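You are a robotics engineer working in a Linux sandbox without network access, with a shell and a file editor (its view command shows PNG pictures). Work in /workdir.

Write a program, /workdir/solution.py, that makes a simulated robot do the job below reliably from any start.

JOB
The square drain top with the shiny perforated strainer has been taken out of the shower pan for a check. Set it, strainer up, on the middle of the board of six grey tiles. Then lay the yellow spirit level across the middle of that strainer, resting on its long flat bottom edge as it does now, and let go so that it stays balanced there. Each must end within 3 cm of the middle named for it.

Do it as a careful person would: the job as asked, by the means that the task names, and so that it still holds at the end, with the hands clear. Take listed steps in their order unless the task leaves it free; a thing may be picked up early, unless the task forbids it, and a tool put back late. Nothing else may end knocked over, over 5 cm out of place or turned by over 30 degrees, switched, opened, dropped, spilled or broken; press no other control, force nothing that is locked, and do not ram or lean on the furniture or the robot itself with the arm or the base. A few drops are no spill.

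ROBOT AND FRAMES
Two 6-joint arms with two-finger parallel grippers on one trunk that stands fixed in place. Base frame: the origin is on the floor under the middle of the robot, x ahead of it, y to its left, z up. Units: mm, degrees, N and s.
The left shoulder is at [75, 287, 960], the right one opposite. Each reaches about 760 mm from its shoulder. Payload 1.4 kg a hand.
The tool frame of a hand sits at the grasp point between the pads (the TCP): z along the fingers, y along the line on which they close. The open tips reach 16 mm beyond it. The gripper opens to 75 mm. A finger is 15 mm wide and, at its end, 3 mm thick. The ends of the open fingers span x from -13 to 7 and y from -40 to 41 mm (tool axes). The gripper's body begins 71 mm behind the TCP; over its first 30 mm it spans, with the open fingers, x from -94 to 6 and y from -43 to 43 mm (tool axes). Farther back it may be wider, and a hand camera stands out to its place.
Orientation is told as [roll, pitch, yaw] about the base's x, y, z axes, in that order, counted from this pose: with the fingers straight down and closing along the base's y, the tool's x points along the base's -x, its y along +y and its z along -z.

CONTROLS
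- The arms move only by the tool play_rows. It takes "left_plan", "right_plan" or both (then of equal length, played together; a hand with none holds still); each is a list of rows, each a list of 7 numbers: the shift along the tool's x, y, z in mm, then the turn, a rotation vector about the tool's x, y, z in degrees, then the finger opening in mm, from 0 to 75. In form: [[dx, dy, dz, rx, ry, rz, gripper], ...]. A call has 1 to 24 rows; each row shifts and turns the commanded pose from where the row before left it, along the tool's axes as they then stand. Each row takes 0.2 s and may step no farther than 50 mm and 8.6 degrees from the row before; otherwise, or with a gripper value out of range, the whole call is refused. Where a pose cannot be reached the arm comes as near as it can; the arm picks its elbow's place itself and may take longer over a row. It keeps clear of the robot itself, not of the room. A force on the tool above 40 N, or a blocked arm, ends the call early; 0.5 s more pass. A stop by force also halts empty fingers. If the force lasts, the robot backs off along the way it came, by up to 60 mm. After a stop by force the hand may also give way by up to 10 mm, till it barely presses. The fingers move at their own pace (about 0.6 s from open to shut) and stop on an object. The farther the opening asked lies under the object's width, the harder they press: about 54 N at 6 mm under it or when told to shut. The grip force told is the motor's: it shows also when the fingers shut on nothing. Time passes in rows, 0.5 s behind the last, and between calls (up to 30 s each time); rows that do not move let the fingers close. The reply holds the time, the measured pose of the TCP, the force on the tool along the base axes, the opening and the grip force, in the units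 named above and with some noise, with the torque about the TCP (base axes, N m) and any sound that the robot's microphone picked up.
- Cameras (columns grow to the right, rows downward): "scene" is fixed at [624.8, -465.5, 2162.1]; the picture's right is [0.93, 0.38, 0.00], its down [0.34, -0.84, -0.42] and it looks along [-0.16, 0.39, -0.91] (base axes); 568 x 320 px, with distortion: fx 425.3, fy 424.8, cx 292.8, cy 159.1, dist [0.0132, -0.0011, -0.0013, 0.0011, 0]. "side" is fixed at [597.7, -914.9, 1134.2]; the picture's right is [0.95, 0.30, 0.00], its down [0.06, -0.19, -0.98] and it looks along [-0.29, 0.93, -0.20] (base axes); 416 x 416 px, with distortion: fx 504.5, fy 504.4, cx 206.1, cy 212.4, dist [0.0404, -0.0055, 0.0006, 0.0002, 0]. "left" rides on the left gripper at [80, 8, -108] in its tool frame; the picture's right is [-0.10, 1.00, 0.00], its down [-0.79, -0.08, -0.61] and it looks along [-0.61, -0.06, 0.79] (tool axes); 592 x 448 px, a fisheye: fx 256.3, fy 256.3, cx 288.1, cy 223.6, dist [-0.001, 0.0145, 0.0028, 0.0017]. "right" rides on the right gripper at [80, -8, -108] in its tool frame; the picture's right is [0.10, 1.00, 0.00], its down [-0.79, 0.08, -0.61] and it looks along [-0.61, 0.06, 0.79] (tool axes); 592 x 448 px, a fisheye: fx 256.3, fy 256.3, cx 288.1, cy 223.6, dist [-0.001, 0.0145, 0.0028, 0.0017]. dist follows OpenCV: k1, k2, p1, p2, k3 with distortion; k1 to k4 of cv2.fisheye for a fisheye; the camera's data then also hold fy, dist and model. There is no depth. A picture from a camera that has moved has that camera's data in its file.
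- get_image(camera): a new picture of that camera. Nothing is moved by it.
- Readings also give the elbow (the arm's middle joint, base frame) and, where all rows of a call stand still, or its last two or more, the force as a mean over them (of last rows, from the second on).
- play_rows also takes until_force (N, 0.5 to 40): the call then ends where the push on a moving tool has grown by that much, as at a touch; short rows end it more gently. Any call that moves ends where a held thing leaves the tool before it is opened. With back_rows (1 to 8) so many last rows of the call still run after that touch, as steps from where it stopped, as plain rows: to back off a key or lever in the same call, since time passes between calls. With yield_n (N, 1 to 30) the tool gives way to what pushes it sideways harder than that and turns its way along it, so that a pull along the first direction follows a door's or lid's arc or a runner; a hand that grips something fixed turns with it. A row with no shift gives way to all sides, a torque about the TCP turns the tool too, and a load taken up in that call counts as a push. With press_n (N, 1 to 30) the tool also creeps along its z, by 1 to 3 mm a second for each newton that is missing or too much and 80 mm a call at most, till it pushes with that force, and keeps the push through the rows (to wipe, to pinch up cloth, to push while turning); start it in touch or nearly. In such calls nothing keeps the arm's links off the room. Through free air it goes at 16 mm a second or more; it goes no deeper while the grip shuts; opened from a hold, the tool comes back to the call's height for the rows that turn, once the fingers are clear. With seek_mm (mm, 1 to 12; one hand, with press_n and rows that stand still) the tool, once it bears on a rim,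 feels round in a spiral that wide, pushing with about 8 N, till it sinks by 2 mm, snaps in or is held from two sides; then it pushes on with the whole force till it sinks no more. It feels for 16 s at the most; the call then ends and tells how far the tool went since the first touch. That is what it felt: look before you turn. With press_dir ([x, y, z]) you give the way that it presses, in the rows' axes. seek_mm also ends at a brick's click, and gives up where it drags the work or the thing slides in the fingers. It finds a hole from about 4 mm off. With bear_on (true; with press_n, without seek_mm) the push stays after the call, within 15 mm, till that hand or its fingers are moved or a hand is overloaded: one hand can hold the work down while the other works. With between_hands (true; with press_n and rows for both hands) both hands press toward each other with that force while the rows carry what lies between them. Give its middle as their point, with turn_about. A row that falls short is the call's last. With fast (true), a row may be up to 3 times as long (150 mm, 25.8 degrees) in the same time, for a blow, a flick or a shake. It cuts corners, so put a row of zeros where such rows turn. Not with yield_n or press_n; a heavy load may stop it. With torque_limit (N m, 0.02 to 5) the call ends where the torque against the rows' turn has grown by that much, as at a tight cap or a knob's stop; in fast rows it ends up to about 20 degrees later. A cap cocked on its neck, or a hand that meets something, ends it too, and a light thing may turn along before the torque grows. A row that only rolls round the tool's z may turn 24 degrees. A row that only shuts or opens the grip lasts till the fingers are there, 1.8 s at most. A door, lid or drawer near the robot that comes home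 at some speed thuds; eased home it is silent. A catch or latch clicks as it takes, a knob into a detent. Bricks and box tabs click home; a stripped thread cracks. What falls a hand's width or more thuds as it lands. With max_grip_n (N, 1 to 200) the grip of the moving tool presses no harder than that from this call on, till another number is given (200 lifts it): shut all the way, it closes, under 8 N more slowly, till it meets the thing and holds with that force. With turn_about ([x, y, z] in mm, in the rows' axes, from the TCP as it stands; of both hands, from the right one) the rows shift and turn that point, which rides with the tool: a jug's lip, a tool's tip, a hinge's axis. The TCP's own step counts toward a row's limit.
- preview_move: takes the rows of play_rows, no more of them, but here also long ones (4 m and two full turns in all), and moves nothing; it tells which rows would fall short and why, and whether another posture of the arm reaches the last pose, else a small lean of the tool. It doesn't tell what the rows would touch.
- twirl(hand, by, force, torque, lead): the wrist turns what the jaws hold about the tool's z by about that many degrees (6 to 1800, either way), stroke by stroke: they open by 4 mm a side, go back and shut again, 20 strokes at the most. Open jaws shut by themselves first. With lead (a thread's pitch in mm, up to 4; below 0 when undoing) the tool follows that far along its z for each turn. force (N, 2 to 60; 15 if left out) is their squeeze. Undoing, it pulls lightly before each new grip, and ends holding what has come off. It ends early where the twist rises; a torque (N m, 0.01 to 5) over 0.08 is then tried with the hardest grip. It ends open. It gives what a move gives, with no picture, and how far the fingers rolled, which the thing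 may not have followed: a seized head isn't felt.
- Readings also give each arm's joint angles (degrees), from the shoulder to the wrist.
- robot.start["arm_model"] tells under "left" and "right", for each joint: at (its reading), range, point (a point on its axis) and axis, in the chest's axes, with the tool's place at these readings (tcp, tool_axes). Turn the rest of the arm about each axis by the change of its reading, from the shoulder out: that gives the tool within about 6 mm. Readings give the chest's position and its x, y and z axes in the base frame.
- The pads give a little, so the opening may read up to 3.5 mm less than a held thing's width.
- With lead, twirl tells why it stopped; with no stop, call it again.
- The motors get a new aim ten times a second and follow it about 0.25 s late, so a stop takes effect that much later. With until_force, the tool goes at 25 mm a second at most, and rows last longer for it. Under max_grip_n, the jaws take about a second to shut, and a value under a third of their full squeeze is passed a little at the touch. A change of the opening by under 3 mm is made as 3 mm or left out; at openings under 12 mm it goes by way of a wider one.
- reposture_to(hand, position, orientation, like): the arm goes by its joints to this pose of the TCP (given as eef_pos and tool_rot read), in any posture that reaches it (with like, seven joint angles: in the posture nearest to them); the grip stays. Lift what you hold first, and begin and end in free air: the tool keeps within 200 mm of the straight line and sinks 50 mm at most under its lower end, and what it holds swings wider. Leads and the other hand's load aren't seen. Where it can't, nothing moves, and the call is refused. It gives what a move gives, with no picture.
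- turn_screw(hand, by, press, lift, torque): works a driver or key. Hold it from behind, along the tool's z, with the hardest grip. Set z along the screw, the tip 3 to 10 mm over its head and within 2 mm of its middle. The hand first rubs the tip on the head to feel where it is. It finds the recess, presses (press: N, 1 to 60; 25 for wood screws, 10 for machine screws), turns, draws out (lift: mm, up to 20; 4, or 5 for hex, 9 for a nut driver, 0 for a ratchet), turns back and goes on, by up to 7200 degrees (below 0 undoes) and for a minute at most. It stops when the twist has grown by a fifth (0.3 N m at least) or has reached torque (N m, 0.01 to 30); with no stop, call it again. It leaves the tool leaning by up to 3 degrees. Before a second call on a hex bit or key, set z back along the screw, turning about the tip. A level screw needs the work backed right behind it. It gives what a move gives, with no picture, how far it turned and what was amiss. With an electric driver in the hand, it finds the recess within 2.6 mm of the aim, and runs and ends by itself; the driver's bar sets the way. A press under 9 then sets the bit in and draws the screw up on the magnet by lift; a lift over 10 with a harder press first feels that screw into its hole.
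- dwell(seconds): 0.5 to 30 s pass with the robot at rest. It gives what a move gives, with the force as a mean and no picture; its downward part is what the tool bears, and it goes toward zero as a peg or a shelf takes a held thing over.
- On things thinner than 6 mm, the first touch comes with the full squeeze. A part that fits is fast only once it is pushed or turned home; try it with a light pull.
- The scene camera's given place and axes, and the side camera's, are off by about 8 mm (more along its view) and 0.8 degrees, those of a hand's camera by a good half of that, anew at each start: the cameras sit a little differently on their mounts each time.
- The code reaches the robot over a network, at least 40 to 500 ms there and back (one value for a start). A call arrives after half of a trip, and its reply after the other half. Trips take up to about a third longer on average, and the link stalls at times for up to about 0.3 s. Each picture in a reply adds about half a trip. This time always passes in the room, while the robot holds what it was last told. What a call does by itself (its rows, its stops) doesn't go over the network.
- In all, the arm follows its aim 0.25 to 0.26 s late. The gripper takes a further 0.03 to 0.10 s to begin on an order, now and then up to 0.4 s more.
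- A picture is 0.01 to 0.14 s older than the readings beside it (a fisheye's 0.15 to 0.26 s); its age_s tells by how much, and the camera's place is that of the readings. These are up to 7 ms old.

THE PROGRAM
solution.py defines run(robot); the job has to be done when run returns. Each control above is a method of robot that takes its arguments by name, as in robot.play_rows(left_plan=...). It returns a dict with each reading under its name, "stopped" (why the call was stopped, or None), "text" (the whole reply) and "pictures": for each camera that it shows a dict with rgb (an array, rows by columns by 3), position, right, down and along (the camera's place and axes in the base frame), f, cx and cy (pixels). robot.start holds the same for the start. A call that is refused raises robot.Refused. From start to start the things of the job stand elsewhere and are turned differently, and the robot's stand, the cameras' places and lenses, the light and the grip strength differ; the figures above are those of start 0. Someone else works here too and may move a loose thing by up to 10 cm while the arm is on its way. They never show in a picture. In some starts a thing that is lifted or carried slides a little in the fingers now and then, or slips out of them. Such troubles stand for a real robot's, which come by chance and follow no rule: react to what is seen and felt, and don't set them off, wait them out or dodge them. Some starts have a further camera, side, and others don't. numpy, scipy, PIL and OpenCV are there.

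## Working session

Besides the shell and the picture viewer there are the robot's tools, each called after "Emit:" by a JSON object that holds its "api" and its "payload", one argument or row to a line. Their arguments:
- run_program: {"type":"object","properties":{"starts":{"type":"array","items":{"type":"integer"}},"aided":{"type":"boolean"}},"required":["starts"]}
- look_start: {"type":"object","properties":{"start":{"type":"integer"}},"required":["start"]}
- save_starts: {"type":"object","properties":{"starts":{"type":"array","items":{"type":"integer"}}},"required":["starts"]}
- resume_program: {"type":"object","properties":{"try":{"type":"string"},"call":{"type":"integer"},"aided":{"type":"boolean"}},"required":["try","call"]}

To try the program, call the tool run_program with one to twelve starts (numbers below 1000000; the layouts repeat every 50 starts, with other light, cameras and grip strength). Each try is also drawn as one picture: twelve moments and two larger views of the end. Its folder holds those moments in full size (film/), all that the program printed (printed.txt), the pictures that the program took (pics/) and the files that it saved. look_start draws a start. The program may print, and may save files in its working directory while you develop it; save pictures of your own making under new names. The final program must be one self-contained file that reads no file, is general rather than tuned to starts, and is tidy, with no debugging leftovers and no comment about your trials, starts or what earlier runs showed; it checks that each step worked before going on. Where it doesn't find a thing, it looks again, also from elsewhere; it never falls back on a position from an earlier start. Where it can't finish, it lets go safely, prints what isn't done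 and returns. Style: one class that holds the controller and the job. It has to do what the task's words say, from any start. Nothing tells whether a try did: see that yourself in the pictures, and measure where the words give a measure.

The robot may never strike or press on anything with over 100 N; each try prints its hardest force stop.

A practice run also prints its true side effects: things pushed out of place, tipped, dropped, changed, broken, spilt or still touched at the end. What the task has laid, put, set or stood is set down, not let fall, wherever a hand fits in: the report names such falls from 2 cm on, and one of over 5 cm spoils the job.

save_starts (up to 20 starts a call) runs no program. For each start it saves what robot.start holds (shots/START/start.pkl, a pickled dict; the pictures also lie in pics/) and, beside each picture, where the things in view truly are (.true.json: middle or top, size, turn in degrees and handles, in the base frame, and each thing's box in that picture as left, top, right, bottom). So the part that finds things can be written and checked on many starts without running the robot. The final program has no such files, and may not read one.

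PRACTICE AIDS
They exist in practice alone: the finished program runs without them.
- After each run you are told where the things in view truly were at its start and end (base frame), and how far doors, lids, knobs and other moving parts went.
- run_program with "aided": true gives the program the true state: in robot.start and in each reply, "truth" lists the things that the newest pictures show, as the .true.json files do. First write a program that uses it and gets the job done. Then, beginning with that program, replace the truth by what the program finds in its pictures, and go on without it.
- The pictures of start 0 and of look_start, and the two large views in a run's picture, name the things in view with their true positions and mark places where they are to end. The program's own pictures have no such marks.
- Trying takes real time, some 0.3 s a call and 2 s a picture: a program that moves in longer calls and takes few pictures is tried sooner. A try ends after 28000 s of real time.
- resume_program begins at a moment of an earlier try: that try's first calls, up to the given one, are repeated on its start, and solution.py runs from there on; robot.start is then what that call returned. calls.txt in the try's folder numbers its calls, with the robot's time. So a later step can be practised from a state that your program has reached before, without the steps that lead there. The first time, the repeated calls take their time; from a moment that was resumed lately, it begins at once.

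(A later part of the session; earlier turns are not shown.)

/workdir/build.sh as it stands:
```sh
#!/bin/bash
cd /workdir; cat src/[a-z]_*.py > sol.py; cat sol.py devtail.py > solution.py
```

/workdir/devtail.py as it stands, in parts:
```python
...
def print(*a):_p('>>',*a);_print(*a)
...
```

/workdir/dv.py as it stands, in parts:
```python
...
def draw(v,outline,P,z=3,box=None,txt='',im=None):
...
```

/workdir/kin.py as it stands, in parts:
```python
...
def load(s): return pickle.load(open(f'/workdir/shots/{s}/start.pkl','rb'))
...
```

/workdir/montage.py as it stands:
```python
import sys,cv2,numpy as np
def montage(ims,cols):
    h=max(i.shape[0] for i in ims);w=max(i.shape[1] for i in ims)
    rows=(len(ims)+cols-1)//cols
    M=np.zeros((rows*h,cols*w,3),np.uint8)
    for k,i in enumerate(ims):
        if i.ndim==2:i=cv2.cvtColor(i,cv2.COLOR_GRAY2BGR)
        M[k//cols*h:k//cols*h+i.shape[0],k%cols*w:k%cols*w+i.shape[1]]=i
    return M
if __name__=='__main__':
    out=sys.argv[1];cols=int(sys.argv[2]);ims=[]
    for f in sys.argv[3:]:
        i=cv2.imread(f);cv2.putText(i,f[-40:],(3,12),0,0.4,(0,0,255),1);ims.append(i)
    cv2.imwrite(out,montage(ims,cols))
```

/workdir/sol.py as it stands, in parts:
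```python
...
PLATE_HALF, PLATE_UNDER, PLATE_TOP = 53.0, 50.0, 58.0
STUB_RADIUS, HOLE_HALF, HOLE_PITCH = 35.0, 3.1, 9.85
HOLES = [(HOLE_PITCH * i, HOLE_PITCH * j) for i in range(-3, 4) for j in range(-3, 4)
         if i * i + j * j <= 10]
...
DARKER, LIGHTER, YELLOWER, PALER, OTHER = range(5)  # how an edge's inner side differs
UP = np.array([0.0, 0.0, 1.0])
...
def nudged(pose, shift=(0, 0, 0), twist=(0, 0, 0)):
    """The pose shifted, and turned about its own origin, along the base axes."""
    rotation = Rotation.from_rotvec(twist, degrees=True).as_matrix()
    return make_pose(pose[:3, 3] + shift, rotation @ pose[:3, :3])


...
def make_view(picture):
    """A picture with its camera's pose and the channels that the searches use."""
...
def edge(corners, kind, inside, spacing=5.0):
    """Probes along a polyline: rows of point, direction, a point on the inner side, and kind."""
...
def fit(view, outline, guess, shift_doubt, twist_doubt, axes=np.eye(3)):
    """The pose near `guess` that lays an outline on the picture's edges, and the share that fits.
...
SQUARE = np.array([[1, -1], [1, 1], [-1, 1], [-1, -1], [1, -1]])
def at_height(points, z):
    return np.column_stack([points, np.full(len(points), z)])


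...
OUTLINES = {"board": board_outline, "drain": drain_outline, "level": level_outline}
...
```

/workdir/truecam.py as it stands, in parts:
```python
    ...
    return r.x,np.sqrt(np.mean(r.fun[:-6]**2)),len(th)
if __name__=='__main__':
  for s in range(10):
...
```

```bash
cd /workdir && cat src/f_job.py
```

```text
# ---------------------------------------------------------------- grips

def rim_pinch(heading, pitch, distance=PINCH_DISTANCE, rise=0.0):
    """Tool pose for the rim, from the drain top's foot: fingers level, one above the other."""
    level_hand = np.array([[0.0, 0, 1], [1, 0, 0], [0, 1, 0]])
    place = turn("z", heading) @ (-distance, 0, PINCH_HEIGHT + rise)
    return make_pose(place, turn("yz", pitch, heading) @ level_hand)


def top_grip(lean, back=0.0, rise=0.0):
    """Tool pose for the level, in its frame: fingers down, their tips leaning along it."""
    return make_pose((-back, 0, GRIP_HEIGHT + rise), turn("y", -lean) @ FINGERS_DOWN)


def unturned(pose):
    """The pose with its tilt but without its turn about the vertical."""
    return make_pose(pose[:3, 3], Rotation.from_rotvec(np.cross(UP, pose[:3, 2])).as_matrix())


def unrolled(level):
    """The level's pose turned upright about its top, which a camera above it sees best."""
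    upright = placed(level @ make_pose(LEVEL_TOP * UP), heading_of(level[:3, 0]))
    return upright @ make_pose(-LEVEL_TOP * UP)


# ---------------------------------------------------------------- the controller and the job

class DrainJob:
    """A step that does not work out raises RuntimeError; the job then looks at the bench anew."""

    def __init__(self, robot):
        self.robot = robot
        self.state = robot.start
        self.aim = {hand: self.tool(hand) for hand in HANDS}
        self.opening = dict.fromkeys(HANDS, 75.0)
        self.mount = {hand: self.measure_mount(hand) for hand in HANDS}
        self.in_hand = np.eye(4)     # the load's pose in the tool frame
        self.source = np.eye(4)      # where the load was taken from
        self.level_source = None     # where the level lay on the bench

    # ------------------------------------------------------------ readings and kinematics

    def tool(self, hand):
        rotation = turn("xyz", *self.state[hand + "_tool_rot"]) @ FINGERS_DOWN
        return make_pose(self.state[hand + "_eef_pos"], rotation)

    def gap(self, hand):
        return self.state[hand + "_finger_gap"]

    def joints(self, hand):
        return np.array(self.state[hand + "_joint angles"])[JOINTS]

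    def holds(self, hand):
        return self.opening[hand] == 0 and self.gap(hand) > HELD_GAP[hand][0]

    def pose_at(self, hand, joints):
        start = self.robot.start
        model = start["arm_model"][hand]
        points, axes, readings = (np.array(model[key])[JOINTS] for key in ("point", "axis", "at"))
        turns = Rotation.from_rotvec(axes * (joints - readings)[:, None], degrees=True).as_matrix()
        pose = make_pose(start["chest position"], np.transpose(start["chest axes"]))
        for point, rotation in zip(points, turns):
            pose = pose @ make_pose(point - rotation @ point, rotation)
        tool_axes = Rotation.from_matrix(np.transpose(model["tool_axes"])).as_matrix()
        return pose @ make_pose(model["tcp"], tool_axes)

    def joints_for(self, hand, pose, seed):
        """Joint angles for a pose, and their least distance from a limit (below 0: no reach)."""
        low, high = np.array(self.robot.start["arm_model"][hand]["range"])[JOINTS].T

        def miss(joints):
            shift, twist = difference(self.pose_at(hand, joints), pose)
            return np.r_[shift, 3 * twist]

        found = least_squares(miss, np.clip(seed, low + 1, high - 1), bounds=(low, high),
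                              xtol=1e-4, ftol=1e-3, max_nfev=30)
        error = np.linalg.norm(found.fun)
        return found.x, -error if error > 1 else np.min([found.x - low, high - found.x])

    def leeway(self, hand, poses):
        """The least distance from a joint limit over a series of poses."""
        joints, least = WORK_JOINTS[hand], np.inf
        for pose in poses:
            joints, margin = self.joints_for(hand, pose, joints)
            least = min(least, margin)
            if least < 0:
                break
        return least

    # ------------------------------------------------------------ motion

    def play(self, hand, poses):
        """Leads the commanded pose through `poses`, one row each."""
        while poses:
            part, poses = poses[:24], poses[24:]
            steps = [np.linalg.inv(a) @ b for a, b in zip([self.aim[hand]] + part, part)]
            rows = [np.r_[step[:3, 3], rotation_vector(step[:3, :3]), self.opening[hand]].tolist()
                    for step in steps]
            self.state = self.robot.play_rows(**{hand + "_plan": rows})
            cut_short = self.state["stopped"] or any("out of reach" in key for key in self.state)
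            self.aim[hand] = self.tool(hand) if cut_short else part[-1]
            if self.state["stopped"]:
                raise RuntimeError(f"the {hand} arm was stopped: {self.state['stopped']}")
            if cut_short and poses:
                raise RuntimeError(f"the {hand} arm's way leads out of its reach")

    def line(self, hand, goal, stride=20.0):
        """Moves the commanded pose straight to a goal, by at most `stride` a row."""
        start = self.aim[hand]
        shift, twist = difference(start, goal)
        count = 1 + int(max(np.linalg.norm(shift), 3.3 * np.linalg.norm(twist)) / stride)
        parts = np.arange(1, count + 1) / count
        self.play(hand, [nudged(start, part * shift, part * twist) for part in parts])

    def swing(self, hand, joints):
        """Moves by the joints to a posture, in free air."""
        start, _ = self.joints_for(hand, self.aim[hand], self.joints(hand))
        count = 1 + int(np.abs(joints - start).sum() / 7)
        parts = np.arange(1, count + 1) / count
        self.play(hand, [self.pose_at(hand, start + part * (joints - start)) for part in parts])

    def swing_to(self, hand, pose, seed):
        joints, margin = self.joints_for(hand, pose, seed)
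        if margin < 0:
            raise RuntimeError(f"the {hand} arm cannot reach the pose that it needs")
        self.swing(hand, joints)

    def reach(self, hand, goal, stride=12.0, tries=3):
        """Brings the measured pose to a goal, making up for sag and friction."""
        for _ in range(tries):
            shift, twist = difference(self.tool(hand), goal)
            if np.linalg.norm(shift) < 2.5 and np.linalg.norm(twist) < 1.5:
                return
            aim = nudged(self.aim[hand], shift, twist)
            aim[:3, 3] = np.clip(aim[:3, 3], goal[:3, 3] - MOST_LEAD, goal[:3, 3] + MOST_LEAD)
            self.line(hand, aim, stride)
        if np.linalg.norm(difference(self.tool(hand), goal)[0]) > 12 and tries > 1:
            raise RuntimeError(f"the {hand} hand does not get to its place")

    def grip(self, hand, opening):
        self.opening[hand] = opening
        self.play(hand, [self.aim[hand]] * 4)

    def take(self, hand, thing):
        """Shuts the fingers on the thing that is seen at this pose."""
        self.source = thing
        self.in_hand = np.linalg.inv(self.tool(hand)) @ thing
        self.grip(hand, 0.0)
        if not HELD_GAP[hand][0] < self.gap(hand) < HELD_GAP[hand][1]:
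            self.grip(hand, OPENING[hand])
            raise RuntimeError(f"the {hand} hand did not get its grip")

    def set_down(self, hand, drop):
        """Lowers the load onto what lies about `drop` under it, till that bears it; lets go."""
        top, lowered = self.tool(hand)[2, 3], 0.0
        while True:
            sunk = top - self.tool(hand)[2, 3]
            if lowered - sunk > BEARING_LAG:
                break
            if sunk > drop + 25:
                raise RuntimeError("nothing bears the load where it was to be set down")
            step = np.clip(drop - sunk, 6, 10)
            self.line(hand, nudged(self.aim[hand], -step * UP), 3)
            lowered += step
        rest = self.tool(hand)
        self.opening[hand] = OPENING[hand]
        self.play(hand, [nudged(self.aim[hand], (rest[2, 3] + 4 - self.aim[hand][2, 3]) * UP)] * 4)
        self.reach(hand, rest, 6, tries=1)

    def back_out(self, hand):
        """Draws the fingers straight back and lifts the hand over everything on the bench."""
        self.line(hand, self.aim[hand] @ make_pose((0, 0, -62)), 10)
        if hand == "right":
            self.line(hand, nudged(self.aim[hand], 110 * UP, 10 * self.aim[hand][:3, 0]))
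        else:
            self.line(hand, nudged(self.aim[hand], max(0, 960 - self.aim[hand][2, 3]) * UP))

    def park(self, hand):
        if np.abs(self.joints(hand) - PARK_JOINTS).max() > 10:
            self.swing(hand, PARK_JOINTS)

    # ------------------------------------------------------------ seeing

    def measure_mount(self, hand):
        """The camera's pose in the tool frame, corrected by where the fingers show."""
        view = make_view(self.state["pictures"][hand])
        tool = self.tool(hand)
        seen, quality = fit(view, lambda eye: finger_outline(self.gap(hand)), tool, 4, 0.4)
        return np.linalg.inv(seen if quality > LEAST_FIT else tool) @ view["pose"]

    def view(self, camera):
        view = make_view(self.robot.get_image(camera=camera)["pictures"][camera])
        if camera in HANDS:
            tool = self.tool(camera)
            view["pose"] = tool @ self.mount[camera]
            view["clear"][int(0.67 * len(view["clear"])):] = 0
            for finger in fingers(self.gap(camera)):
                shade(view, carry(tool, finger))
        return view

    def locate(self, view, name, guess, doubt):
        """A thing's pose in a hand's picture, sought within about three times `doubt`."""
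        offsets = [(0, 0, 0)]
        if doubt > 8:
            offsets += [turn("z", angle) @ (1.5 * doubt, 0, 0) for angle in range(0, 360, 60)]
        found = [fit(view, OUTLINES[name], nudged(guess, offset), min(doubt, 9), min(doubt / 3, 3))
                 for offset in offsets]
        pose, quality = max(found, key=lambda result: result[1])
        self.note(name, view, pose, quality, guess)
        if quality < LEAST_FIT:
            raise RuntimeError(f"the {name} is not where it was")
        return pose

    def check_load(self, hand, name):
        """Looks how the load sits in the fingers now; gives the view, with the load shaded."""
        if not self.holds(hand):
            raise RuntimeError(f"the {name} has slipped out of the fingers")
        view, tool = self.view(hand), self.tool(hand)
        for slides in ((0,), (-24, -12, 12, 24)):
            guesses = [tool @ make_pose(rotation=turn("y", slide)) @ self.in_hand for slide in slides]
            found = [fit(view, OUTLINES[name], guess, (6, 2, 6), (2, 5, 2), tool[:3, :3])
                     for guess in guesses]
            pose, quality = max(found, key=lambda result: result[1])
            self.note(name, view, pose, quality, tool @ self.in_hand)
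            if quality > LEAST_FIT:
                self.in_hand = np.linalg.inv(tool) @ pose
                shade(view, carry(pose, CORNERS[name]))
                return view
        raise RuntimeError(f"the {name} does not sit in the fingers as it did")

    def note(self, *args):
        pass

    def overview(self, camera):
        """A view of the whole bench from the scene camera, or from a hand held high over it."""
        if camera not in HANDS:
            return self.view(camera)
        self.opening[camera] = 75.0
        pose = make_pose(OVERVIEWS[camera], turn("y", -25) @ FINGERS_DOWN)
        self.swing_to(camera, pose, WORK_JOINTS["left"])
        view = self.view(camera)
        self.park(camera)
        return view

    def survey(self):
        """Poses of the board, the drain top and the level."""
        found = {}
        for camera in ("scene", "left", "right"):
            view = self.overview(camera)
            seen = find_things(view, self.note)
            found.update(seen)
            if len(found) == 3:
                self.note("survey", found["board"], found["drain"], found["level"], (0, 0, 0))
                return found["board"], found["drain"], found["level"]
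        raise RuntimeError("the " + " and the ".join(set(PATTERNS) - set(found)) + " cannot be seen")

    # ------------------------------------------------------------ the drain top

    def plan_pinch(self, foot, corner=None):
        """Heading and pitch of a flat pinch, near a corner, that leaves the joints room."""
        places = ((PINCH_DISTANCE, 0), (PINCH_DISTANCE, 50), (PINCH_ENTRY, 0), PINCH_LOOK)
        best = (-np.inf, None)
        for pitch in (5, 8, 11):
            for heading in range(10, 116, 5):
                room = self.leeway("right", [foot @ rim_pinch(heading, pitch, *at) for at in places])
                off_corner = 0 if corner is None else abs((heading - corner + 45) % 90 - 45)
                merit = min(room, 14) + 0.02 * room - 0.25 * off_corner - 1.2 * pitch
                if room > 2 and merit > best[0]:
                    best = (merit, (heading, pitch))
            if best[0] > 14 - 1.2 * (pitch + 3):
                break
        if best[1] is None:
            raise RuntimeError("the right hand cannot reach where the drain top is or is to go")
        self.note("plan", best)
        return best[1]

    def pick_drain(self, drain):
        """Pinches the rim from the side; gives the pose at which the hand saw the drain top."""
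        hand = "right"
        heading, pitch = self.plan_pinch(placed(drain), heading_of(drain[:3, 0]) + 45)
        self.opening[hand] = OPENING[hand]
        above = placed(drain) @ rim_pinch(heading, pitch + 10, PINCH_LOOK[0], 130)
        self.swing_to(hand, above, WORK_JOINTS[hand])
        self.line(hand, placed(drain) @ rim_pinch(heading, pitch, *PINCH_LOOK))
        drain = self.locate(self.view(hand), "drain", drain, 15)
        for distance in (PINCH_ENTRY, 85, PINCH_DISTANCE):
            self.reach(hand, unturned(drain) @ rim_pinch(heading, pitch, distance))
            drain = self.locate(self.view(hand), "drain", drain, 4)
        self.take(hand, drain)
        return drain

    def hover_drain(self, foot, rotation):
        """Brings the held drain top's foot to a place, with the tool turned as given."""
        self.reach("right", make_pose(foot - rotation @ self.in_hand[:3, 3], rotation), 16)
        self.check_load("right", "drain")

    def follow_board(self, board):
        """The board's pose as the scene camera shows it now, if it has been moved."""
        view = self.view("scene")
        now, match = search(view, "board", board[:2, 3], 130, BENCH_Z)
        before, old_match = search(view, "board", board[:2, 3], 6, BENCH_Z, heading_of(board[:3, 0]))
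        self.note("follow", match, old_match, now[:3, 3] - board[:3, 3])
        return now if match > max(0.9 * LEAST_MATCH["board"], old_match + 0.08) else board

    def move_drain(self, board, drain):
        hand = "right"
        pinch = rim_pinch(*self.plan_pinch(placed(board, rise=BOARD_TOP)))
        error = self.pick_drain(drain)[:3, 3] - drain[:3, 3]
        over = (BOARD_TOP + CLEARANCE) * UP + error
        self.hover_drain(np.r_[drain[:2, 3], BENCH_Z] + over, self.aim[hand][:3, :3])
        for _ in range(4):
            self.hover_drain(board[:3, 3] + over, pinch[:3, :3])
            now = self.follow_board(board)
            if now is not board:
                board = now
                pinch = rim_pinch(*self.plan_pinch(placed(board, rise=BOARD_TOP)))
            elif apart(self.tool(hand) @ self.in_hand, nudged(board, over)) < 6:
                break
        self.set_down(hand, CLEARANCE)
        self.back_out(hand)

    # ------------------------------------------------------------ the level

    def plan_grip(self, level, target):
        """The level's pose, turned so that the left hand can take it, and the hand's lean."""
        if level[:2, 0] @ (level[:2, 3] - self.shoulder()) < 0:
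            level = nudged(level, twist=180 * UP)
        best = (0, None)
        for lean in (20, 25, 30, 35, 40):
            poses = [level @ top_grip(lean, *GRIP_LOOK), level @ top_grip(lean, -15),
                     level @ top_grip(lean, 0, 60), target @ top_grip(lean, -15, 35)]
            best = max(best, (min(self.leeway("left", poses), 10), lean), key=lambda plan: plan[0])
        if best[1] is None:
            raise RuntimeError("the left hand cannot reach where the level is or is to go")
        self.note("plan", best)
        return level, best[1]

    def shoulder(self):
        start = self.robot.start
        return np.add(start["chest position"], start["arm_model"]["left"]["point"][0])[:2]

    def pick_level(self, level, target):
        """Takes the level by its middle; gives the pose at which the hand saw it."""
        hand = "left"
        level, lean = self.plan_grip(level, target)
        self.opening[hand] = 75.0
        self.swing_to(hand, level @ top_grip(lean, *GRIP_LOOK), WORK_JOINTS[hand])
        level = self.locate(self.view(hand), "level", level, 15)
        self.opening[hand] = OPENING[hand]
        for rise in (38, 0):
            self.reach(hand, unrolled(level) @ top_grip(lean, rise=rise))
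            level = self.locate(self.view(hand), "level", unrolled(level), 5)
        self.take(hand, unrolled(level))
        return self.source

    def hover_level(self, pose, tries=3):
        """Brings the held level to a pose; gives the view from there."""
        self.reach("left", pose @ np.linalg.inv(self.in_hand), 16, tries)
        return self.check_load("left", "level")

    def move_level(self, drain, level):
        """Lays the level on the strainer; gives how far the hand saw it from the middle."""
        hand = "left"
        heading = heading_of(drain[:2, 3] - self.shoulder())
        target = placed(drain, heading, PLATE_TOP)
        seen = self.pick_level(level, target)
        error = seen[:3, 3] - level[:3, 3]
        drain, target = nudged(drain, error), nudged(target, error)
        low = BENCH_Z + BOARD_TOP + CLEARANCE + error[2]
        if apart(seen, target) > 170:
            self.level_source = seen
            self.hover_level(nudged(seen, max(low - seen[2, 3], CLEARANCE) * UP))
            side = np.sign((seen[:3, 3] - target[:3, 3]) @ target[:3, 1])
            beside = target @ make_pose((0, 135 * side, low - target[2, 3]))
            self.hover_level(beside, 1)
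        self.hover_level(nudged(self.tool(hand) @ self.in_hand, (target[2, 3] + 25 - (self.tool(hand) @ self.in_hand)[2, 3]) * UP))
        side = np.sign(((self.tool(hand) @ self.in_hand)[:3, 3] - target[:3, 3]) @ target[:3, 1])
        view = self.hover_level(target @ make_pose((-25, 70 * side, 28)), 1)
        drain = self.locate(view, "drain", drain, 15)
        for rise in (25, 12, 12, 12):
            target = unturned(drain) @ placed(np.eye(4), heading, PLATE_TOP)
            drain = self.locate(self.hover_level(target @ make_pose(rise * UP)), "drain", drain, 4)
            offset = (np.linalg.inv(unturned(drain)) @ self.tool(hand) @ self.in_hand)[:3, 3]
            if rise < 25 and np.linalg.norm(offset[:2]) < 6:
                break
        self.set_down(hand, offset[2] - PLATE_TOP)
        laid = unturned(drain) @ make_pose((*offset[:2], PLATE_TOP), turn("z", heading))
        self.opening[hand] = 75.0
        self.back_out(hand)
        view = self.view(hand)
        laid = self.locate(view, "level", laid, 8)
        shade(view, carry(laid, CORNERS["level"]))
        drain = self.locate(view, "drain", drain, 8)
        offset = (np.linalg.inv(drain) @ laid)[:3, 3] - PLATE_TOP * UP
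        self.note("laid", offset)
        return np.linalg.norm(offset)

    # ------------------------------------------------------------ the whole job

    def put_back(self, hand, pose):
        """Sets the load down at a pose that it had before."""
        goal = pose @ np.linalg.inv(self.in_hand)
        now = self.tool(hand)
        height = max(now[2, 3], goal[2, 3] + CLEARANCE)
        self.reach(hand, nudged(now, (height - now[2, 3]) * UP), tries=1)
        self.reach(hand, nudged(goal, (height - goal[2, 3]) * UP), 16)
        self.reach(hand, nudged(goal, CLEARANCE * UP), tries=1)
        self.set_down(hand, self.tool(hand)[2, 3] - goal[2, 3])

    def clear_hands(self):
        """Puts back whatever is held and takes both arms out of the way."""
        for hand in HANDS:
            if self.holds(hand):
                self.put_back(hand, self.source)
            if self.tool(hand)[2, 3] < 945:
                self.back_out(hand)
            self.park(hand)

    def run(self):
        laid = False
        for _ in range(ROUNDS):
            try:
                self.clear_hands()
                if laid and level_on_board(self.view("scene"), self.note):
                    print("Done: the drain top stands on the board, with the level across it.")
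                    return
                laid = False
                board, drain, level = self.survey()
                if apart(board, drain) < CENTRED:
                    laid = self.move_level(drain, level) < CENTRED
                elif apart(level, drain) < PLATE_HALF + LEVEL_HALF_WIDTH:
                    self.pick_level(level, self.level_source)
                    self.put_back("left", self.level_source)
                else:
                    self.move_drain(board, drain)
            except (RuntimeError, self.robot.Refused) as setback:
                print(f"Setback: {setback}.")
        self.clear_hands()
        print("Not done.")


def run(robot):
    DrainJob(robot).run()
```

```bash
cd /workdir && cat devtail.py dv.py mkbench.py ov.py summ.py show.sh; ls runs; ls shots; ls tmp | head -50
```

```text
# ======== development wrapper ========
import pickle as _pk, traceback as _tb, time as _time
np.set_printoptions(precision=1,suppress=True,linewidth=170)
_out=open('dev.txt','w');_print=print
def _p(*a):_print(*a,file=_out,flush=True)
def print(*a):_p('>>',*a);_print(*a)
_NM={'board':'tiled sample board','drain':'square drain top','level':'torpedo level'}
class _Rob:
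    def __init__(s,r):
        s._r=r;s.start=r.start;s.Refused=r.Refused;s.log=[('start',r.start)];s.truth={};s._t(r.start);s.n=0
    def _t(s,rep):
        for t in rep.get('truth',[]):
            if t['name'] in _NM.values():
                o=s.truth.get(t['name'])
                if o is not None and rep.get('taken') and (np.abs(np.subtract(o['centre'],t['centre'])).max()>1.5 or abs(o['tilt']-t['tilt'])>1):
                    _p('   ~',t['name'][:6],t['centre'],t['yaw'],'tilt',t['tilt'])
                if o is None or rep.get('taken'):s.truth[t['name']]=t
    def __getattr__(s,k):
        f=getattr(s._r,k)
        def g(**kw):
            rep=f(**kw);s.n+=1;s.log.append((k,rep));s._t(dict(rep,taken=k=='get_image'));return rep
        return g
class _Dev(DrainJob):
    def play(s,hand,poses,*a,**k):
        try: super().play(hand,poses,*a,**k)
        finally:
            T=s.tool(hand);A=s.aim[hand]
            _p(f"#{s.robot.n} t{s.state['time']} {hand[0]} n{len(poses)}",T[:3,3],'err',T[:3,3]-A[:3,3],rotation_vector(T[:3,:3]@A[:3,:3].T),'gap',s.gap(hand),'F',s.state[hand+'_wrist_force'],'q',s.joints(hand).round().astype(int))
    def note(s,name,*a):
        if name=='survey':
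            o=''
            for n,p,m in zip(_NM,a[:3],a[3]):
                t=s.robot.truth.get(_NM[n]);o+=f' {n} {m:.2f} '+(str(None) if p is None else f'{p[:3,3]} {heading_of(p[:3,0]):.0f}'+(f" e{p[:2,3]-t['centre'][:2]}" if t else ''))
            _p('SURVEY',o)
        elif name in _NM:
            v,p,q,g=a;t=s.robot.truth.get(_NM[name]);h={'board':12,'drain':29,'level':21.5}[name]
            s.robot.log.append(('fit',dict(name=name,pose=p,q=q,guess=g,cam=v['pose'],clear=np.packbits(v['clear']>.5))))
            _p(f'  FIT#{s.robot.n} {name} q{q:.2f}',p[:3,3],f'yaw {heading_of(p[:3,0]):.0f} up',np.degrees(p[:2,2]),'d',p[:3,3]-g[:3,3],*(('e',carry(p,h*UP)-t['centre']) if t else ()))
        else: _p('  NOTE',name,*a)
def run(robot):
    r=_Rob(robot)
    try: _Dev(r).run()
    except Exception: print(_tb.format_exc())
    finally:
        _pk.dump(r.log,open('log.pkl','wb'));pass
import sol,os,pickle,glob
from sol import *
from kin import load,rpy2R
from montage import montage
np.set_printoptions(precision=1,suppress=True,linewidth=170)
NM={'board':'tiled sample board','drain':'square drain top','level':'torpedo level'}
HH={'board':12,'drain':29,'level':21.5}
def tool(d,h): return make_pose(d[h+'_eef_pos'],rpy2R(d[h+'_tool_rot']))
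def draw(v,outline,P,z=3,box=None,txt='',im=None):
    pr=np.array(outline(carry(np.linalg.inv(P),v['pose'][:3,3])));U=project(v,carry(P,pr[:,:3]))
    if box is None:
        Uc=np.clip(U,0,[591,447]);c=(Uc.min(0)+Uc.max(0))/2;h=max((Uc.max(0)-Uc.min(0)).max()/2+12,40)
    else:c,h=box
    c=np.array(c,float);S=int(160*z);k=S/2/h
    if im is None:im=cv2.warpAffine((v['rgb'][...,::-1]*(.7+.3*v['clear'][...,None])).astype(np.uint8),np.array([[k,0,S/2-c[0]*k],[0,k,S/2-c[1]*k]]),(S,S),flags=cv2.INTER_CUBIC)
    for u in U:cv2.circle(im,tuple(int(round(a)) for a in np.clip((u-c)*k+S/2,-99,9999)),1,(0,0,255),-1)
    cv2.putText(im,txt,(3,14),0,.5,(255,0,0),2)
    return im
def runviews(run,cams=('left','right')):
    """list of dict(hand,view,tool,truth,call,gap,fits)"""
    L=pickle.load(open(f'runs/{run}/log.pkl','rb'));st=L[0][1];M={};out=[];last=st;n=0;tr={x['name']:x for x in st.get('truth',[])}
    for h in('left','right'):
        v=make_view(st['pictures'][h]);T=tool(st,h);P,q=fit(v,lambda e:finger_outline(75),T,4,.4);M[h]=np.linalg.inv(P)@v['pose']
    for t,r in L[1:]:
        if t=='fit':
            if out:out[-1]['fits'].setdefault(r['name'],r)
            continue
        n+=1
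        if 'time' in r:last=r
        for h,p in r.get('pictures',{}).items():
            v=make_view(p);T=None;g=None
            if h in M:
                T=tool(last,h);v['pose']=T@M[h];v['clear'][300:]=0;g=last[h+'_finger_gap']
                for f in fingers(g):shade(v,carry(T,f))
            now={x['name']:x for x in r.get('truth',[])};tr=dict(tr,**now)
            out.append(dict(hand=h,view=v,tool=T,truth={k:tr.get(NM[k]) for k in NM},fresh=[k for k in NM if NM[k] in now],call=n,gap=g,fits={},run=run,state=last))
    return [o for o in out if o['hand'] in cams]
def tpose(t,name):
    return make_pose(np.array(t['centre'])-HH[name]*UP,turn('z',t['yaw']+(78 if name=='drain' else 0)))
def dpose(P,G): return np.r_[P[:3,3]-G[:3,3],rotation_vector(P[:3,:3]@G[:3,:3].T)]
from dv import *
sol.NORM,sol.SOFT,sol.RIVAL=60,.06,.3
B=[]
for r in sorted(glob.glob('runs/00[89]_*')+glob.glob('runs/01[01]_*')):
    k=0
    for o in runviews(r[5:]):
        for n,f in o['fits'].items():
            t=o['truth'][n]
            if t['tilt']>12 or o['call']>110 and '19' in r:continue
            v=o['view'];v['clear']=np.unpackbits(f['clear'])[:v['clear'].size].reshape(v['clear'].shape).astype(np.float32)
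            T=tpose(t,n);T=T@make_pose((0,0,0),turn('z',round((heading_of(f['pose'][:3,0])-heading_of(T[:3,0]))/90)*90))
            c=[fit(v,OUTLINES[n],g,d,3) for g,d in((f['pose'],3),(T,9),(f['guess'],9))]
            P,q=max(c,key=lambda a:a[1])
            kind=n[0]+o['hand'][0]+('H' if o['gap']<27 else '')
            B.append(dict(run=r[5:],call=o['call'],name=n,kind=kind,P=P,q=q,e=carry(P,HH[n]*UP)-t['centre'],pic={k:(x.astype(np.uint8) if k in('rgb','clear') else x) for k,x in v.items() if k not in('light','yellow')},tool=o['tool']))
pickle.dump(B,open('tmp/bench.pkl','wb'))
for kind in sorted({b['kind'] for b in B}):
    q=np.array([b['q'] for b in B if b['kind']==kind]);print(kind,len(q),np.percentile(100*q,[0,5,25,50,95]),[(b['run'],b['call'],round(b['q'],2)) for b in sorted([b for b in B if b['kind']==kind],key=lambda b:b['q'])[:4]])
print([(b['run'],b['call'],b['kind'],b['e'].round()) for b in B if np.linalg.norm(b['e'])>22])
from dv import *
import sys
r=sys.argv[1];calls=list(map(int,sys.argv[2].split(',')));z=float(sys.argv[3]) if len(sys.argv)>3 else 2.2
ims=[]
for o in runviews(r,('left','right')):
    if o['call'] in calls:
        for n,f in o['fits'].items():ims.append(draw(o['view'],OUTLINES[n],f['pose'],z=z,txt=f"{o['call']} {f['q']:.2f}"))
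        if not o['fits']:ims.append(draw(o['view'],OUTLINES['level'],make_pose((0,0,-999)),z=z,box=((290,200),220)))
cv2.imwrite('tmp/m1.png',montage(ims,min(4,len(ims))))
import sys,glob,re,pickle,numpy as np
NM={'board':'tiled sample board','drain':'square drain top','level':'torpedo level'}
for pat in sys.argv[1:]:
  for r in sorted(glob.glob(f'runs/{pat}*'),key=lambda r:(r[:8],int(r.split('start')[1].split('_')[0]))):
    t=open(r+'/dev.txt').read()
    q={n:[float(x) for x in re.findall(r'FIT#\d+ %s q([\d.]+)'%n,t)] for n in('drain','level')}
    ev=[re.sub(r' +~ ','',l).replace('.0','').replace(', ',',').replace('square','D').replace('torped','L').replace('tiled ','B').replace(' tilt ','t') for l in t.split('\n') if l.startswith('   ~ ')]
    tl=[max([int(e.split('t')[-1]) for e in ev if e[0]==c] or [0]) for c in 'DL']
    print(r[5:].ljust(14),'qmin',[min(v or [0]) for v in q.values()],'tilt',tl,'laid',re.findall(r'laid (\[.*\])',t),'fin',re.findall(r'final (.*)',t),'Bmoved' if any(e[0]=='B' for e in ev) else '',re.findall(r'>> Setback: (.*)',t))
#!/bin/bash
# show.sh run from to
sed -n "$2" runs/$1/dev.txt | grep -v 'NOTE match' | sed -E 's/ +/ /g; s/\[ /[/g; s/ \]/]/g; s/\.0\b//g' | sed -E "${4:-s/ q \[[^]]*\]$//}" | cut -c1-${3:-120}
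003_start0
004_start0
004_start10
005_start2
008_start0
008_start1
008_start2
009_start10
009_start11
009_start12
009_start13
009_start14
009_start3
009_start4
009_start5
009_start6
009_start7
009_start8
009_start9
010_start12
010_start15
010_start16
010_start17
011_start12
011_start18
011_start19
011_start20
011_start21
011_start22
011_start23
011_start24
011_start25
011_start26
011_start27
011_start28
0
1
10
100
101
102
103
104
105
106
107
108
109
11
12
13
14
15
16
17
18
19
2
20
21
22
23
24
25
26
27
28
29
3
4
5
50
51
52
53
54
55
56
57
58
59
6
60
61
62
63
64
65
66
67
68
69
7
70
71
72
73
74
75
76
77
78
79
8
9
a.png
bench.pkl
c1.png
c2.png
campose.pkl
m1.png
m2.png
```

View /workdir/start0/pics/000_scene.png

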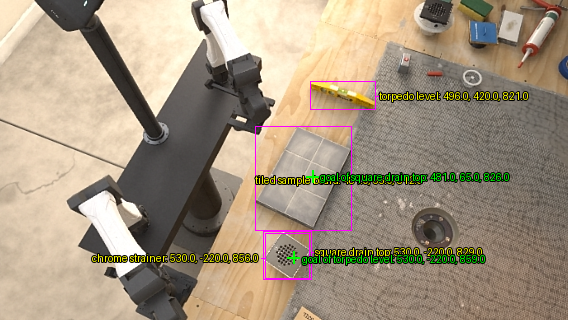

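```bash
cd /workdir && ./build.sh && python ov.py 011_start12 4,6,8,10,31,33,35,37 2 && ./show.sh 011_start12 '1,75p' 130
```

```text
#1 t5.5 l n23 [203.8 550.4 1015.5] err [-1.5 -1.2 -1.6] [-0.5 0.6 0.3] gap 75.1 F [-0.2, -2.6, -2.3]
#2 t8.2 r n10 [205. -549. 1013.1] err [-0.2 2.8 -4.] [0.8 0.8 0.8] gap 75.1 F [-0.3, 1.3, -1.6]
SURVEY board 0.00 [500. 94. 800.] 76 e[16. 6.] drain 0.00 [547.6 -214.3 800.] 80 e[17.6 5.7] level 0.00 [430.1 309.2 800.] 0 e[9.1
 NOTE plan (np.float64(8.474388835112942), (75, 5))
 NOTE plan (np.float64(3.1240097550159476), (45, 5))
#5 t22.9 r n40 [450.3 -315.3 986.1] err [1.7 -2.1 2.6] [-0.5 -0.2 -0.3] gap 34.2 F [0.4, -2.2, 1.3]
#6 t24.4 r n4 [451.4 -313.5 912.7] err [2.8 -0.3 4.2] [-0.8 -0.6 -0.2] gap 34.2 F [-2.2, 0.5, 4.1]
 FIT#7 drain q0.95 [526.6 -226.5 801.5] yaw 78 up [-2.2 2.7] d [-21. -12.3 1.5] e [-4.5 -5.2 1.5]
#8 t27.5 r n5 [441. -306.3 855.1] err [0.6 -1.2 3.7] [-0.1 -0.3 -0.1] gap 34.2 F [-0.4, -2.2, 3.7]
 FIT#9 drain q0.97 [523.2 -222.3 802.] yaw 78 up [-2.3 2.6] d [-3.4 4.2 0.5] e [-7.9 -1. 2.]
#10 t29.2 r n3 [458.9 -278.3 852.8] err [-1.5 0.5 0.8] [0.1 -0. 0.2] gap 34.2 F [-2, 0.6, 0.5]
#11 t30.3 r n1 [461.7 -279.6 853.3] err [-0.8 0.8 -1.7] [0.2 0.3 0.2] gap 34.2 F [-3.2, 0.1, 2.1]
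#12 t31.2 r n1 [461.9 -280.1 853.8] err [0.1 0.7 -3.7] [0.3 0.6 0.1] gap 34.2 F [0.6, 0.6, -3.9]
 FIT#13 drain q0.97 [524.5 -221.7 803.6] yaw 78 up [-2.3 2.4] d [1.2 0.6 1.6] e [-6.7 -0.5 3.5]
#14 t33.1 r n3 [481.7 -259.9 861.7] err [-0.9 -0.1 1.] [-0.1 -0.5 0.1] gap 34.2 F [-1, -2.4, 1.5]
#15 t34 r n1 [482.6 -259. 857.8] err [-1.1 -0. 1.7] [-0. -0.4 0.2] gap 34.2 F [-2.4, -0.5, 2.8]
 FIT#16 drain q0.91 [525.6 -220.3 803.1] yaw 77 up [-2.3 2.4] d [1.1 1.5 -0.5] e [-5.6 0.9 3.]
#17 t40.8 r n4 [482.8 -259. 857.9] err [-0.9 -0. 1.8] [-0.1 -0.3 0.3] gap 10.4 F [-2.4, 0.3, 2.4]
#18 t42.1 r n3 [482.2 -258.6 888.2] err [-1.5 0.2 -10.6] [0.4 2.2 -0.2] gap 10.4 F [3.5, -1.2, -7.2]
#19 t43 r n1 [482.8 -258.7 897.9] err [-1.6 0.4 -13.2] [0.4 3.1 -0.6] gap 10.4 F [2.9, -1.3, -5.7]
#20 t44.1 r n1 [483.5 -259.8 903.5] err [-0.9 -0.5 -10.3] [0.4 2.2 -0.9] gap 10.4 F [0.3, 1, -5]
 ~ square [530, -221, 873] -91 tilt 3
 FIT#21 drain q0.87 [524.5 -224.4 850.3] yaw 78 up [-3.9 4.7] d [-2.7 -3. 1.2] e [-7.5 -1. 6.2]
#22 t46.8 r n19 [475.1 -167.2 908.] err [0. 0. 0.] [0. 0. 0.] gap 0 F [1.1, -0.3, -0.1]
>> Setback: the right arm was stopped: stopped in row 7 (right hand): the held thing left the tool; the commanded pose is now the 
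#23 t48.9 r n7 [439.9 -217.1 908.7] err [0.2 0.8 -3.8] [0.2 0.7 -0.3] gap 0 F [2.7, 1.9, -5]
#24 t50.8 r n6 [438.5 -219.1 1017.6] err [-1.2 -1.2 -4.9] [0.4 1.1 -0.3] gap 0 F [0.5, 0.7, -2.7]
#26 t60.4 r n41 [205.9 -550.8 1013.3] err [0.7 1. -3.8] [0.4 0. -0.3] gap 0 F [0.3, -0.7, -1]
 ~ square [498, -162, 829] -108 tilt 0
SURVEY board 0.00 [500. 94. 800.] 76 e[16. 6.] drain 0.00 [515.4 -155.8 800.] 60 e[17.4 6.2] level 0.00 [430.1 309.2 800.] 0 e[9.1
 NOTE plan (np.float64(8.474388835112942), (75, 5))
 NOTE plan (np.float64(-4.058243553399697), (50, 8))
#29 t76.5 r n39 [426.1 -265.9 986.] err [0.7 -2.9 2.5] [-0.6 -0.7 -0.6] gap 33.9 F [2.2, -1.4, 0.4]
#30 t78 r n4 [427.9 -264.5 912.6] err [2.5 -1.5 4.1] [-0.5 -0.6 -0.5] gap 33.9 F [2.3, -0.2, 3.9]
 FIT#31 drain q0.93 [515.2 -160.1 788.] yaw 57 up [-0.3 7.6] d [-0.2 -4.3 -12.] e [17. 5.7 -12.3]
#32 t81.2 r n6 [435. -238.7 849.7] err [-3.4 0.3 1.6] [0.5 0.4 -0.2] gap 33.9 F [-3.7, 0.5, 3.2]
#33 t82.2 r n1 [441.4 -240.8 849.6] err [-2.9 -0.1 -1.] [0.4 0.5 -0.1] gap 33.9 F [-1.1, 0.6, -3]
#34 t83.2 r n1 [441.1 -240.1 849.1] err [-2.7 0.2 -4.1] [0.3 1. -0.] gap 33.9 F [0.6, -1.3, -0.2]
 FIT#35 drain q0.84 [524.8 -152.5 790.5] yaw 57 up [-0.5 5.8] d [9.6 7.6 2.6] e [26.5 12.4 -9.6]
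#36 t85.1 r n4 [470.2 -212.4 856.1] err [-2.2 -0.4 2.1] [-0.3 0.1 0.1] gap 33.9 F [-2.2, 0.1, 2.9]
#37 t86 r n1 [470.7 -212.1 850.4] err [-1.1 -0.6 2.6] [-0.2 -0.1 0.] gap 33.9 F [-2.2, 0.1, 3.6]
 FIT#38 drain q0.78 [522.1 -152.7 788.3] yaw 57 up [0.4 6.5] d [-2.7 -0.1 -2.2] e [24.3 12.7 -11.9]
#39 t87.8 r n3 [488.2 -192.7 848.8] err [0.6 -4.1 4.8] [-0.1 -0.8 -0.5] gap 33.9 F [-1.3, -0.3, -1.7]
#40 t88.7 r n1 [488.9 -189.2 848.7] err [3.1 -4.2 6.8] [0. -1.3 -0.5] gap 33.9 F [-2.5, -0.4, 1.5]
#41 t89.6 r n1 [488.9 -189.2 848.6] err [5.5 -4.2 8.8] [-0. -2. -0.6] gap 34.2 F [2.9, -1.6, -0.3]
 ~ square [505, -145, 829] -104 tilt 0
 FIT#42 drain q0.67 [515.2 -149.8 795.8] yaw 56 up [1.5 9.5] d [-6.8 2.9 7.5] e [11. -0. -4.6]
#43 t96.4 r n4 [490.9 -186.6 860.8] err [7.5 -1.6 21.] [0.7 -4. 0.6] gap 11.6 F [0.6, 0.2, 4.2]
#44 t97.5 r n2 [486.8 -189.5 875.] err [3.2 -1.6 4.1] [0.1 -1.6 0.] gap 10.4 F [2.7, 1.5, -4.5]
#45 t98.7 r n2 [485.8 -189.4 876.8] err [-2.1 -1.6 -11.1] [-0.4 1.7 -0.8] gap 10.1 F [2.3, 0.1, 0.1]
#46 t99.8 r n2 [488.1 -189.9 884.7] err [-5.2 -2. -18.4] [-0.7 3.5 -1.3] gap 10.1 F [-1.1, 0.8, -5.6]
 ~ square [500, -145, 846] -105 tilt 15
 FIT#47 drain q0.75 [513.8 -146.4 825.6] yaw 59 up [2.9 13.1] d [3. 4.3 -4.5] e [15.2 5.2 7.8]
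#48 t103.9 r n15 [530.1 11.8 890.8] err [31.2 -30. -14.6] [-2.3 0.1 -8.5] gap 10.4 F [-6.6, -10.7, 2.8]
#49 t105.2 r n3 [505.7 39.3 891.3] err [37. -25.5 -10.4] [-2. -1.1 -9.9] gap 10.4 F [-2.6, -4.4, 1.1]
#50 t106.1 r n1 [466.9 65. 889.6] err [-1.8 0.2 -7.9] [-1.1 1.4 -0.9] gap 10.1 F [-2.7, -1.5, -1.2]
>> Setback: the right hand does not get to its place.
#51 t110.2 r n17 [485.2 -195.1 883.8] err [-2.1 0.7 -13.7] [-0.3 2.4 -0.5] gap 10.1 F [1, 0.4, -4.5]
#52 t111.1 r n1 [485.4 -195.8 889.5] err [-2.2 0.4 -13.8] [-0.5 2.7 -0.4] gap 10.1 F [-0.2, 0.6, -4]
#53 t112.2 r n2 [484.8 -195.3 875.2] err [-2.9 0.7 -8.8] [-0.8 1.9 -0.6] gap 10.1 F [-2.7, -0.2, 1.1]
#54 t113.7 r n4 [484.9 -195.5 869.5] err [-2.8 0.5 -4.5] [-0.4 1.3 -0.5] gap 10.1 F [-3.5, -0.2, 2.7]
#55 t115.3 r n4 [485. -194.8 867.4] err [-2.7 1.2 3.4] [-0.1 -0.1 -0.] gap 10.1 F [-4.2, -0.1, 4.7]
#56 t116.8 r n4 [485.9 -194.5 865.5] err [-1.8 1.5 11.5] [0.4 -1.7 1.] gap 10.1 F [-3, 0.1, 4.7]
#57 t118.3 r n4 [486.2 -196. 867.7] err [-1.5 -0. -1.8] [0.5 0.6 0.3] gap 34.2 F [1.9, -0.4, -4.1]
#58 t119.4 r n2 [487.1 -195. 869.2] err [-0.3 -0.5 1.9] [0. 0.5 -0.2] gap 34.2 F [0.2, 0.1, 1.5]
#59 t121.5 r n7 [446.5 -239. 873.6] err [0.3 1. -2.2] [0.2 0.5 -0.4] gap 34.2 F [2.9, 0.8, -4.7]
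#60 t123.5 r n6 [443.1 -240.3 981.4] err [-3.1 -0.3 -4.4] [0.5 0.8 -0.2] gap 34.2 F [-0.2, -0.5, -2.1]
#62 t133.4 r n42 [204.8 -550.5 1014.] err [-0.4 1.3 -3.1] [0.6 0.4 -0.4] gap 34.2 F [0.1, 0.3, -2.7]
 ~ square [506, -148, 829] -107 tilt 0
```

View /workdir/tmp/m1.png

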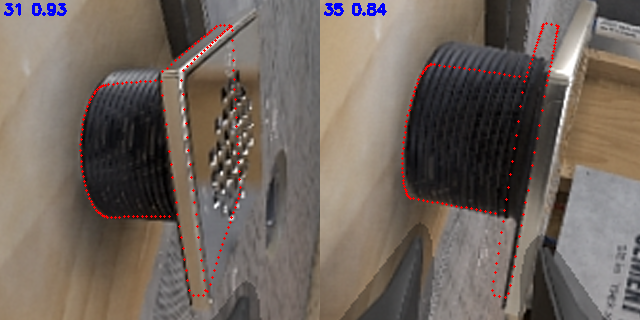

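```bash
cd /workdir && cat > t9.py <<'EOF'
from dv import *
sol.NORM,sol.SOFT,sol.RIVAL=60,.06,.3
B=pickle.load(open('tmp/bench.pkl','rb'))
def V(b):
    v=make_view(b['pic']);v['pose']=b['pic']['pose'];v['clear']=b['pic']['clear'].astype(np.float32);return v
if __name__=='__main__':
    ims=[]
    for b in B:
        if np.linalg.norm(b['e'])>22 and b['name']=='drain':
            print(b['run'],b['call'],b['kind'],b['e'].round(),round(b['q'],2))
            ims.append(draw(V(b),OUTLINES[b['name']],b['P'],z=1.6,txt=f"{b['run'][2:].replace('start','')} {b['call']} {b['q']:.2f}"))
    print(len(ims),len(B))
    cv2.imwrite('tmp/m1.png',montage(ims[:20],5))
EOF
python t9.py
```

```text
009_start11 9 dr [-19.  -4.  14.] 0.49
009_start11 18 drH [-19.  -7.  16.] 0.39
009_start6 7 dr [-19.  -8.  18.] 0.43
009_start6 10 dr [-24.  -3.  21.] 0.46
009_start6 13 dr [-25.  -3.  22.] 0.42
009_start6 15 dr [-26.  -2.  22.] 0.43
009_start6 19 drH [-25.  -4.  26.] 0.5
011_start12 31 dr [ 18.   6. -13.] 0.42
011_start24 12 dr [-17.  -7.  15.] 0.47
011_start24 14 dr [-16.  -4.  16.] 0.45
011_start24 19 drH [-17.  -7.  20.] 0.46
011_start24 23 drH [-14.   9.  31.] 0.36
011_start24 27 drH [-13.  10.  30.] 0.37
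13 528
```

View /workdir/tmp/m1.png

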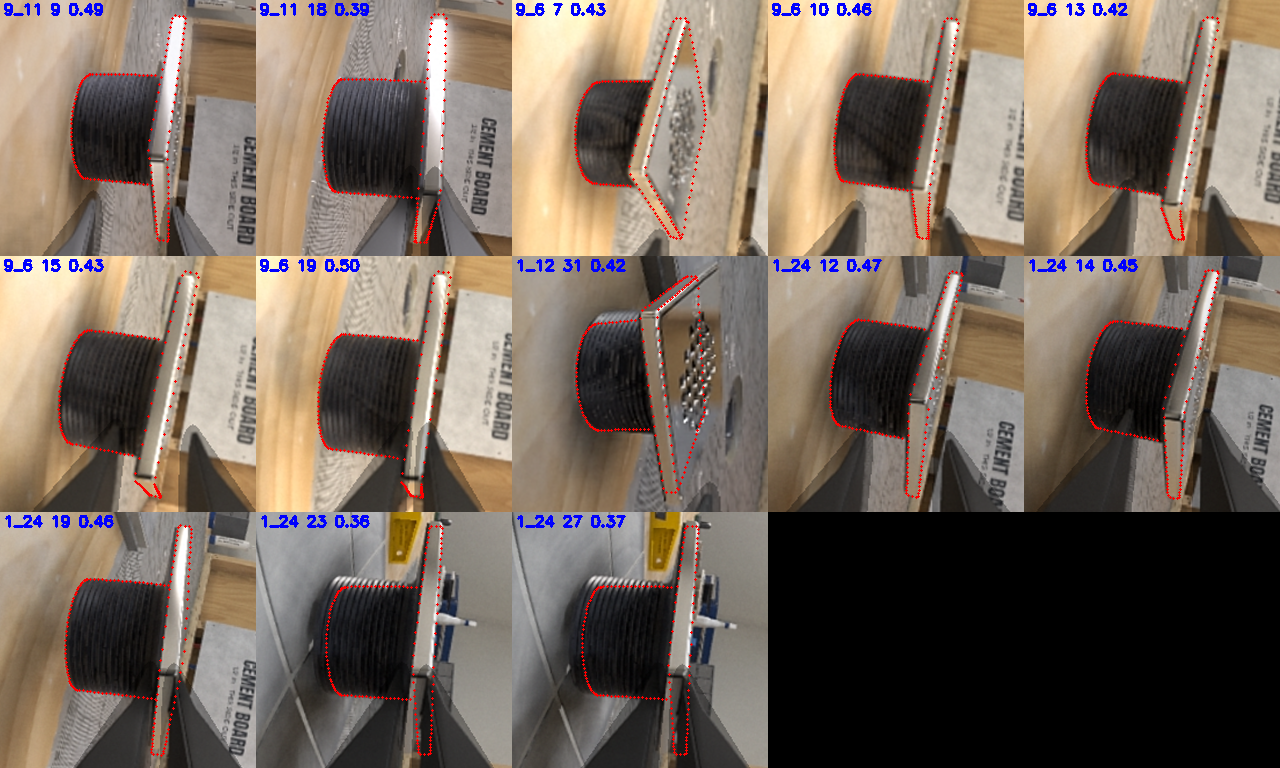

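```bash
cd /workdir && cat > t10.py <<'EOF'
from t9 import *
import sys,time
def outl(ps=3,ss=2.5,side=5):
    def drain_outline(eye):
        probes = []
        corners = SQUARE * PLATE_HALF
        facing = [np.dot(a + b, eye[:2]) > 2 * PLATE_HALF ** 2 for a, b in zip(corners, corners[1:])]
        for k in range(4):
            if facing[k] or eye[2] > PLATE_TOP + 12:
                probes += edge(at_height(corners[k:k + 2], PLATE_TOP), OTHER, UP, ps if facing[k] else 6)
            if facing[k]:
                probes += edge(at_height(corners[k:k + 2], PLATE_UNDER), OTHER, UP, ps)
            if facing[k] != facing[k - 1]:
                probes += edge([(*corners[k], PLATE_UNDER+1), (*corners[k], PLATE_TOP-1)], OTHER, UP, 1)
        half = np.arccos(min(1, STUB_RADIUS / (np.hypot(*eye[:2]) + 1e-9))) + 1e-3
        angles = np.arctan2(eye[1], eye[0]) + np.linspace(-half, half, 21)
        foot = at_height(STUB_RADIUS * np.column_stack([np.cos(angles), np.sin(angles)]), 0)
        path = [foot[0] + PLATE_UNDER * UP, *foot, foot[-1] + PLATE_UNDER * UP]
        for probe in edge(path, DARKER, 25 * UP, side):
            rise = (PLATE_UNDER - 2 - probe[2]) / max(eye[2] - probe[2], 1e-3)
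            if np.abs(probe[:2] + rise * (eye[:2] - probe[:2])).max() > PLATE_HALF:
                probes.append(probe)
        if eye[2] - PLATE_TOP > 0.5 * np.hypot(*eye[:2]):
            for hole in HOLES:
                probes += edge(at_height(SQUARE * HOLE_HALF + hole, PLATE_TOP), DARKER, (*hole, PLATE_TOP), 7)
        return probes
    return drain_outline
if __name__=='__main__':
    ims=[]
    for b in B:
        if (b['run'],b['call']) in(('011_start12',31),('011_start12',35),('011_start24',23),('011_start24',27)):
            v=V(b);s=b['P'][:3,3]-v['pose'][:3,3];s/=np.linalg.norm(s)
            for d in(0,-8,-16,-24):
                t=time.time();P,q=fit(v,outl(),nudged(b['P'],d*s),4,3)
                print(b['run'],b['call'],d,round(q,3),b['e']+P[:3,3]-b['P'][:3,3],round(time.time()-t,2))
                ims.append(draw(v,outl(),P,z=1.6,txt=f"{b['call']} {d} {q:.2f}"))
    cv2.imwrite('tmp/m1.png',montage(ims,4))
EOF
python t10.py
```

```text
011_start12 31 0 0.454 [ 18.9   6.4 -13.2] 0.19
011_start12 31 -8 0.444 [17.9 -1.8 -9.7] 0.15
011_start12 31 -16 0.432 [12.1 -5.1 -5.7] 0.17
011_start12 31 -24 0.426 [10.8 -5.7 -5.2] 0.17
011_start12 35 0 0.42 [-6.6  0.2  3.7] 0.13
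011_start12 35 -8 0.417 [-7.5 -0.5  3.9] 0.14
011_start12 35 -16 0.408 [-8.  -0.9  4. ] 0.12
011_start12 35 -24 0.33 [-19.4 -12.4   4.6] 0.13
011_start24 23 0 0.427 [-15.1   8.8  32. ] 0.09
011_start24 23 -8 0.379 [-19.    4.6  29.2] 0.08
011_start24 23 -16 0.403 [-20.    3.1  29.9] 0.09
011_start24 23 -24 0.327 [-23.6  -8.9  31.6] 0.09
011_start24 27 0 0.462 [-13.3   8.8  31.2] 0.09
011_start24 27 -8 0.427 [-14.    8.   31.8] 0.08
011_start24 27 -16 0.372 [-17.3   4.3  28.6] 0.08
011_start24 27 -24 0.325 [-21.4  -8.9  31. ] 0.08
```

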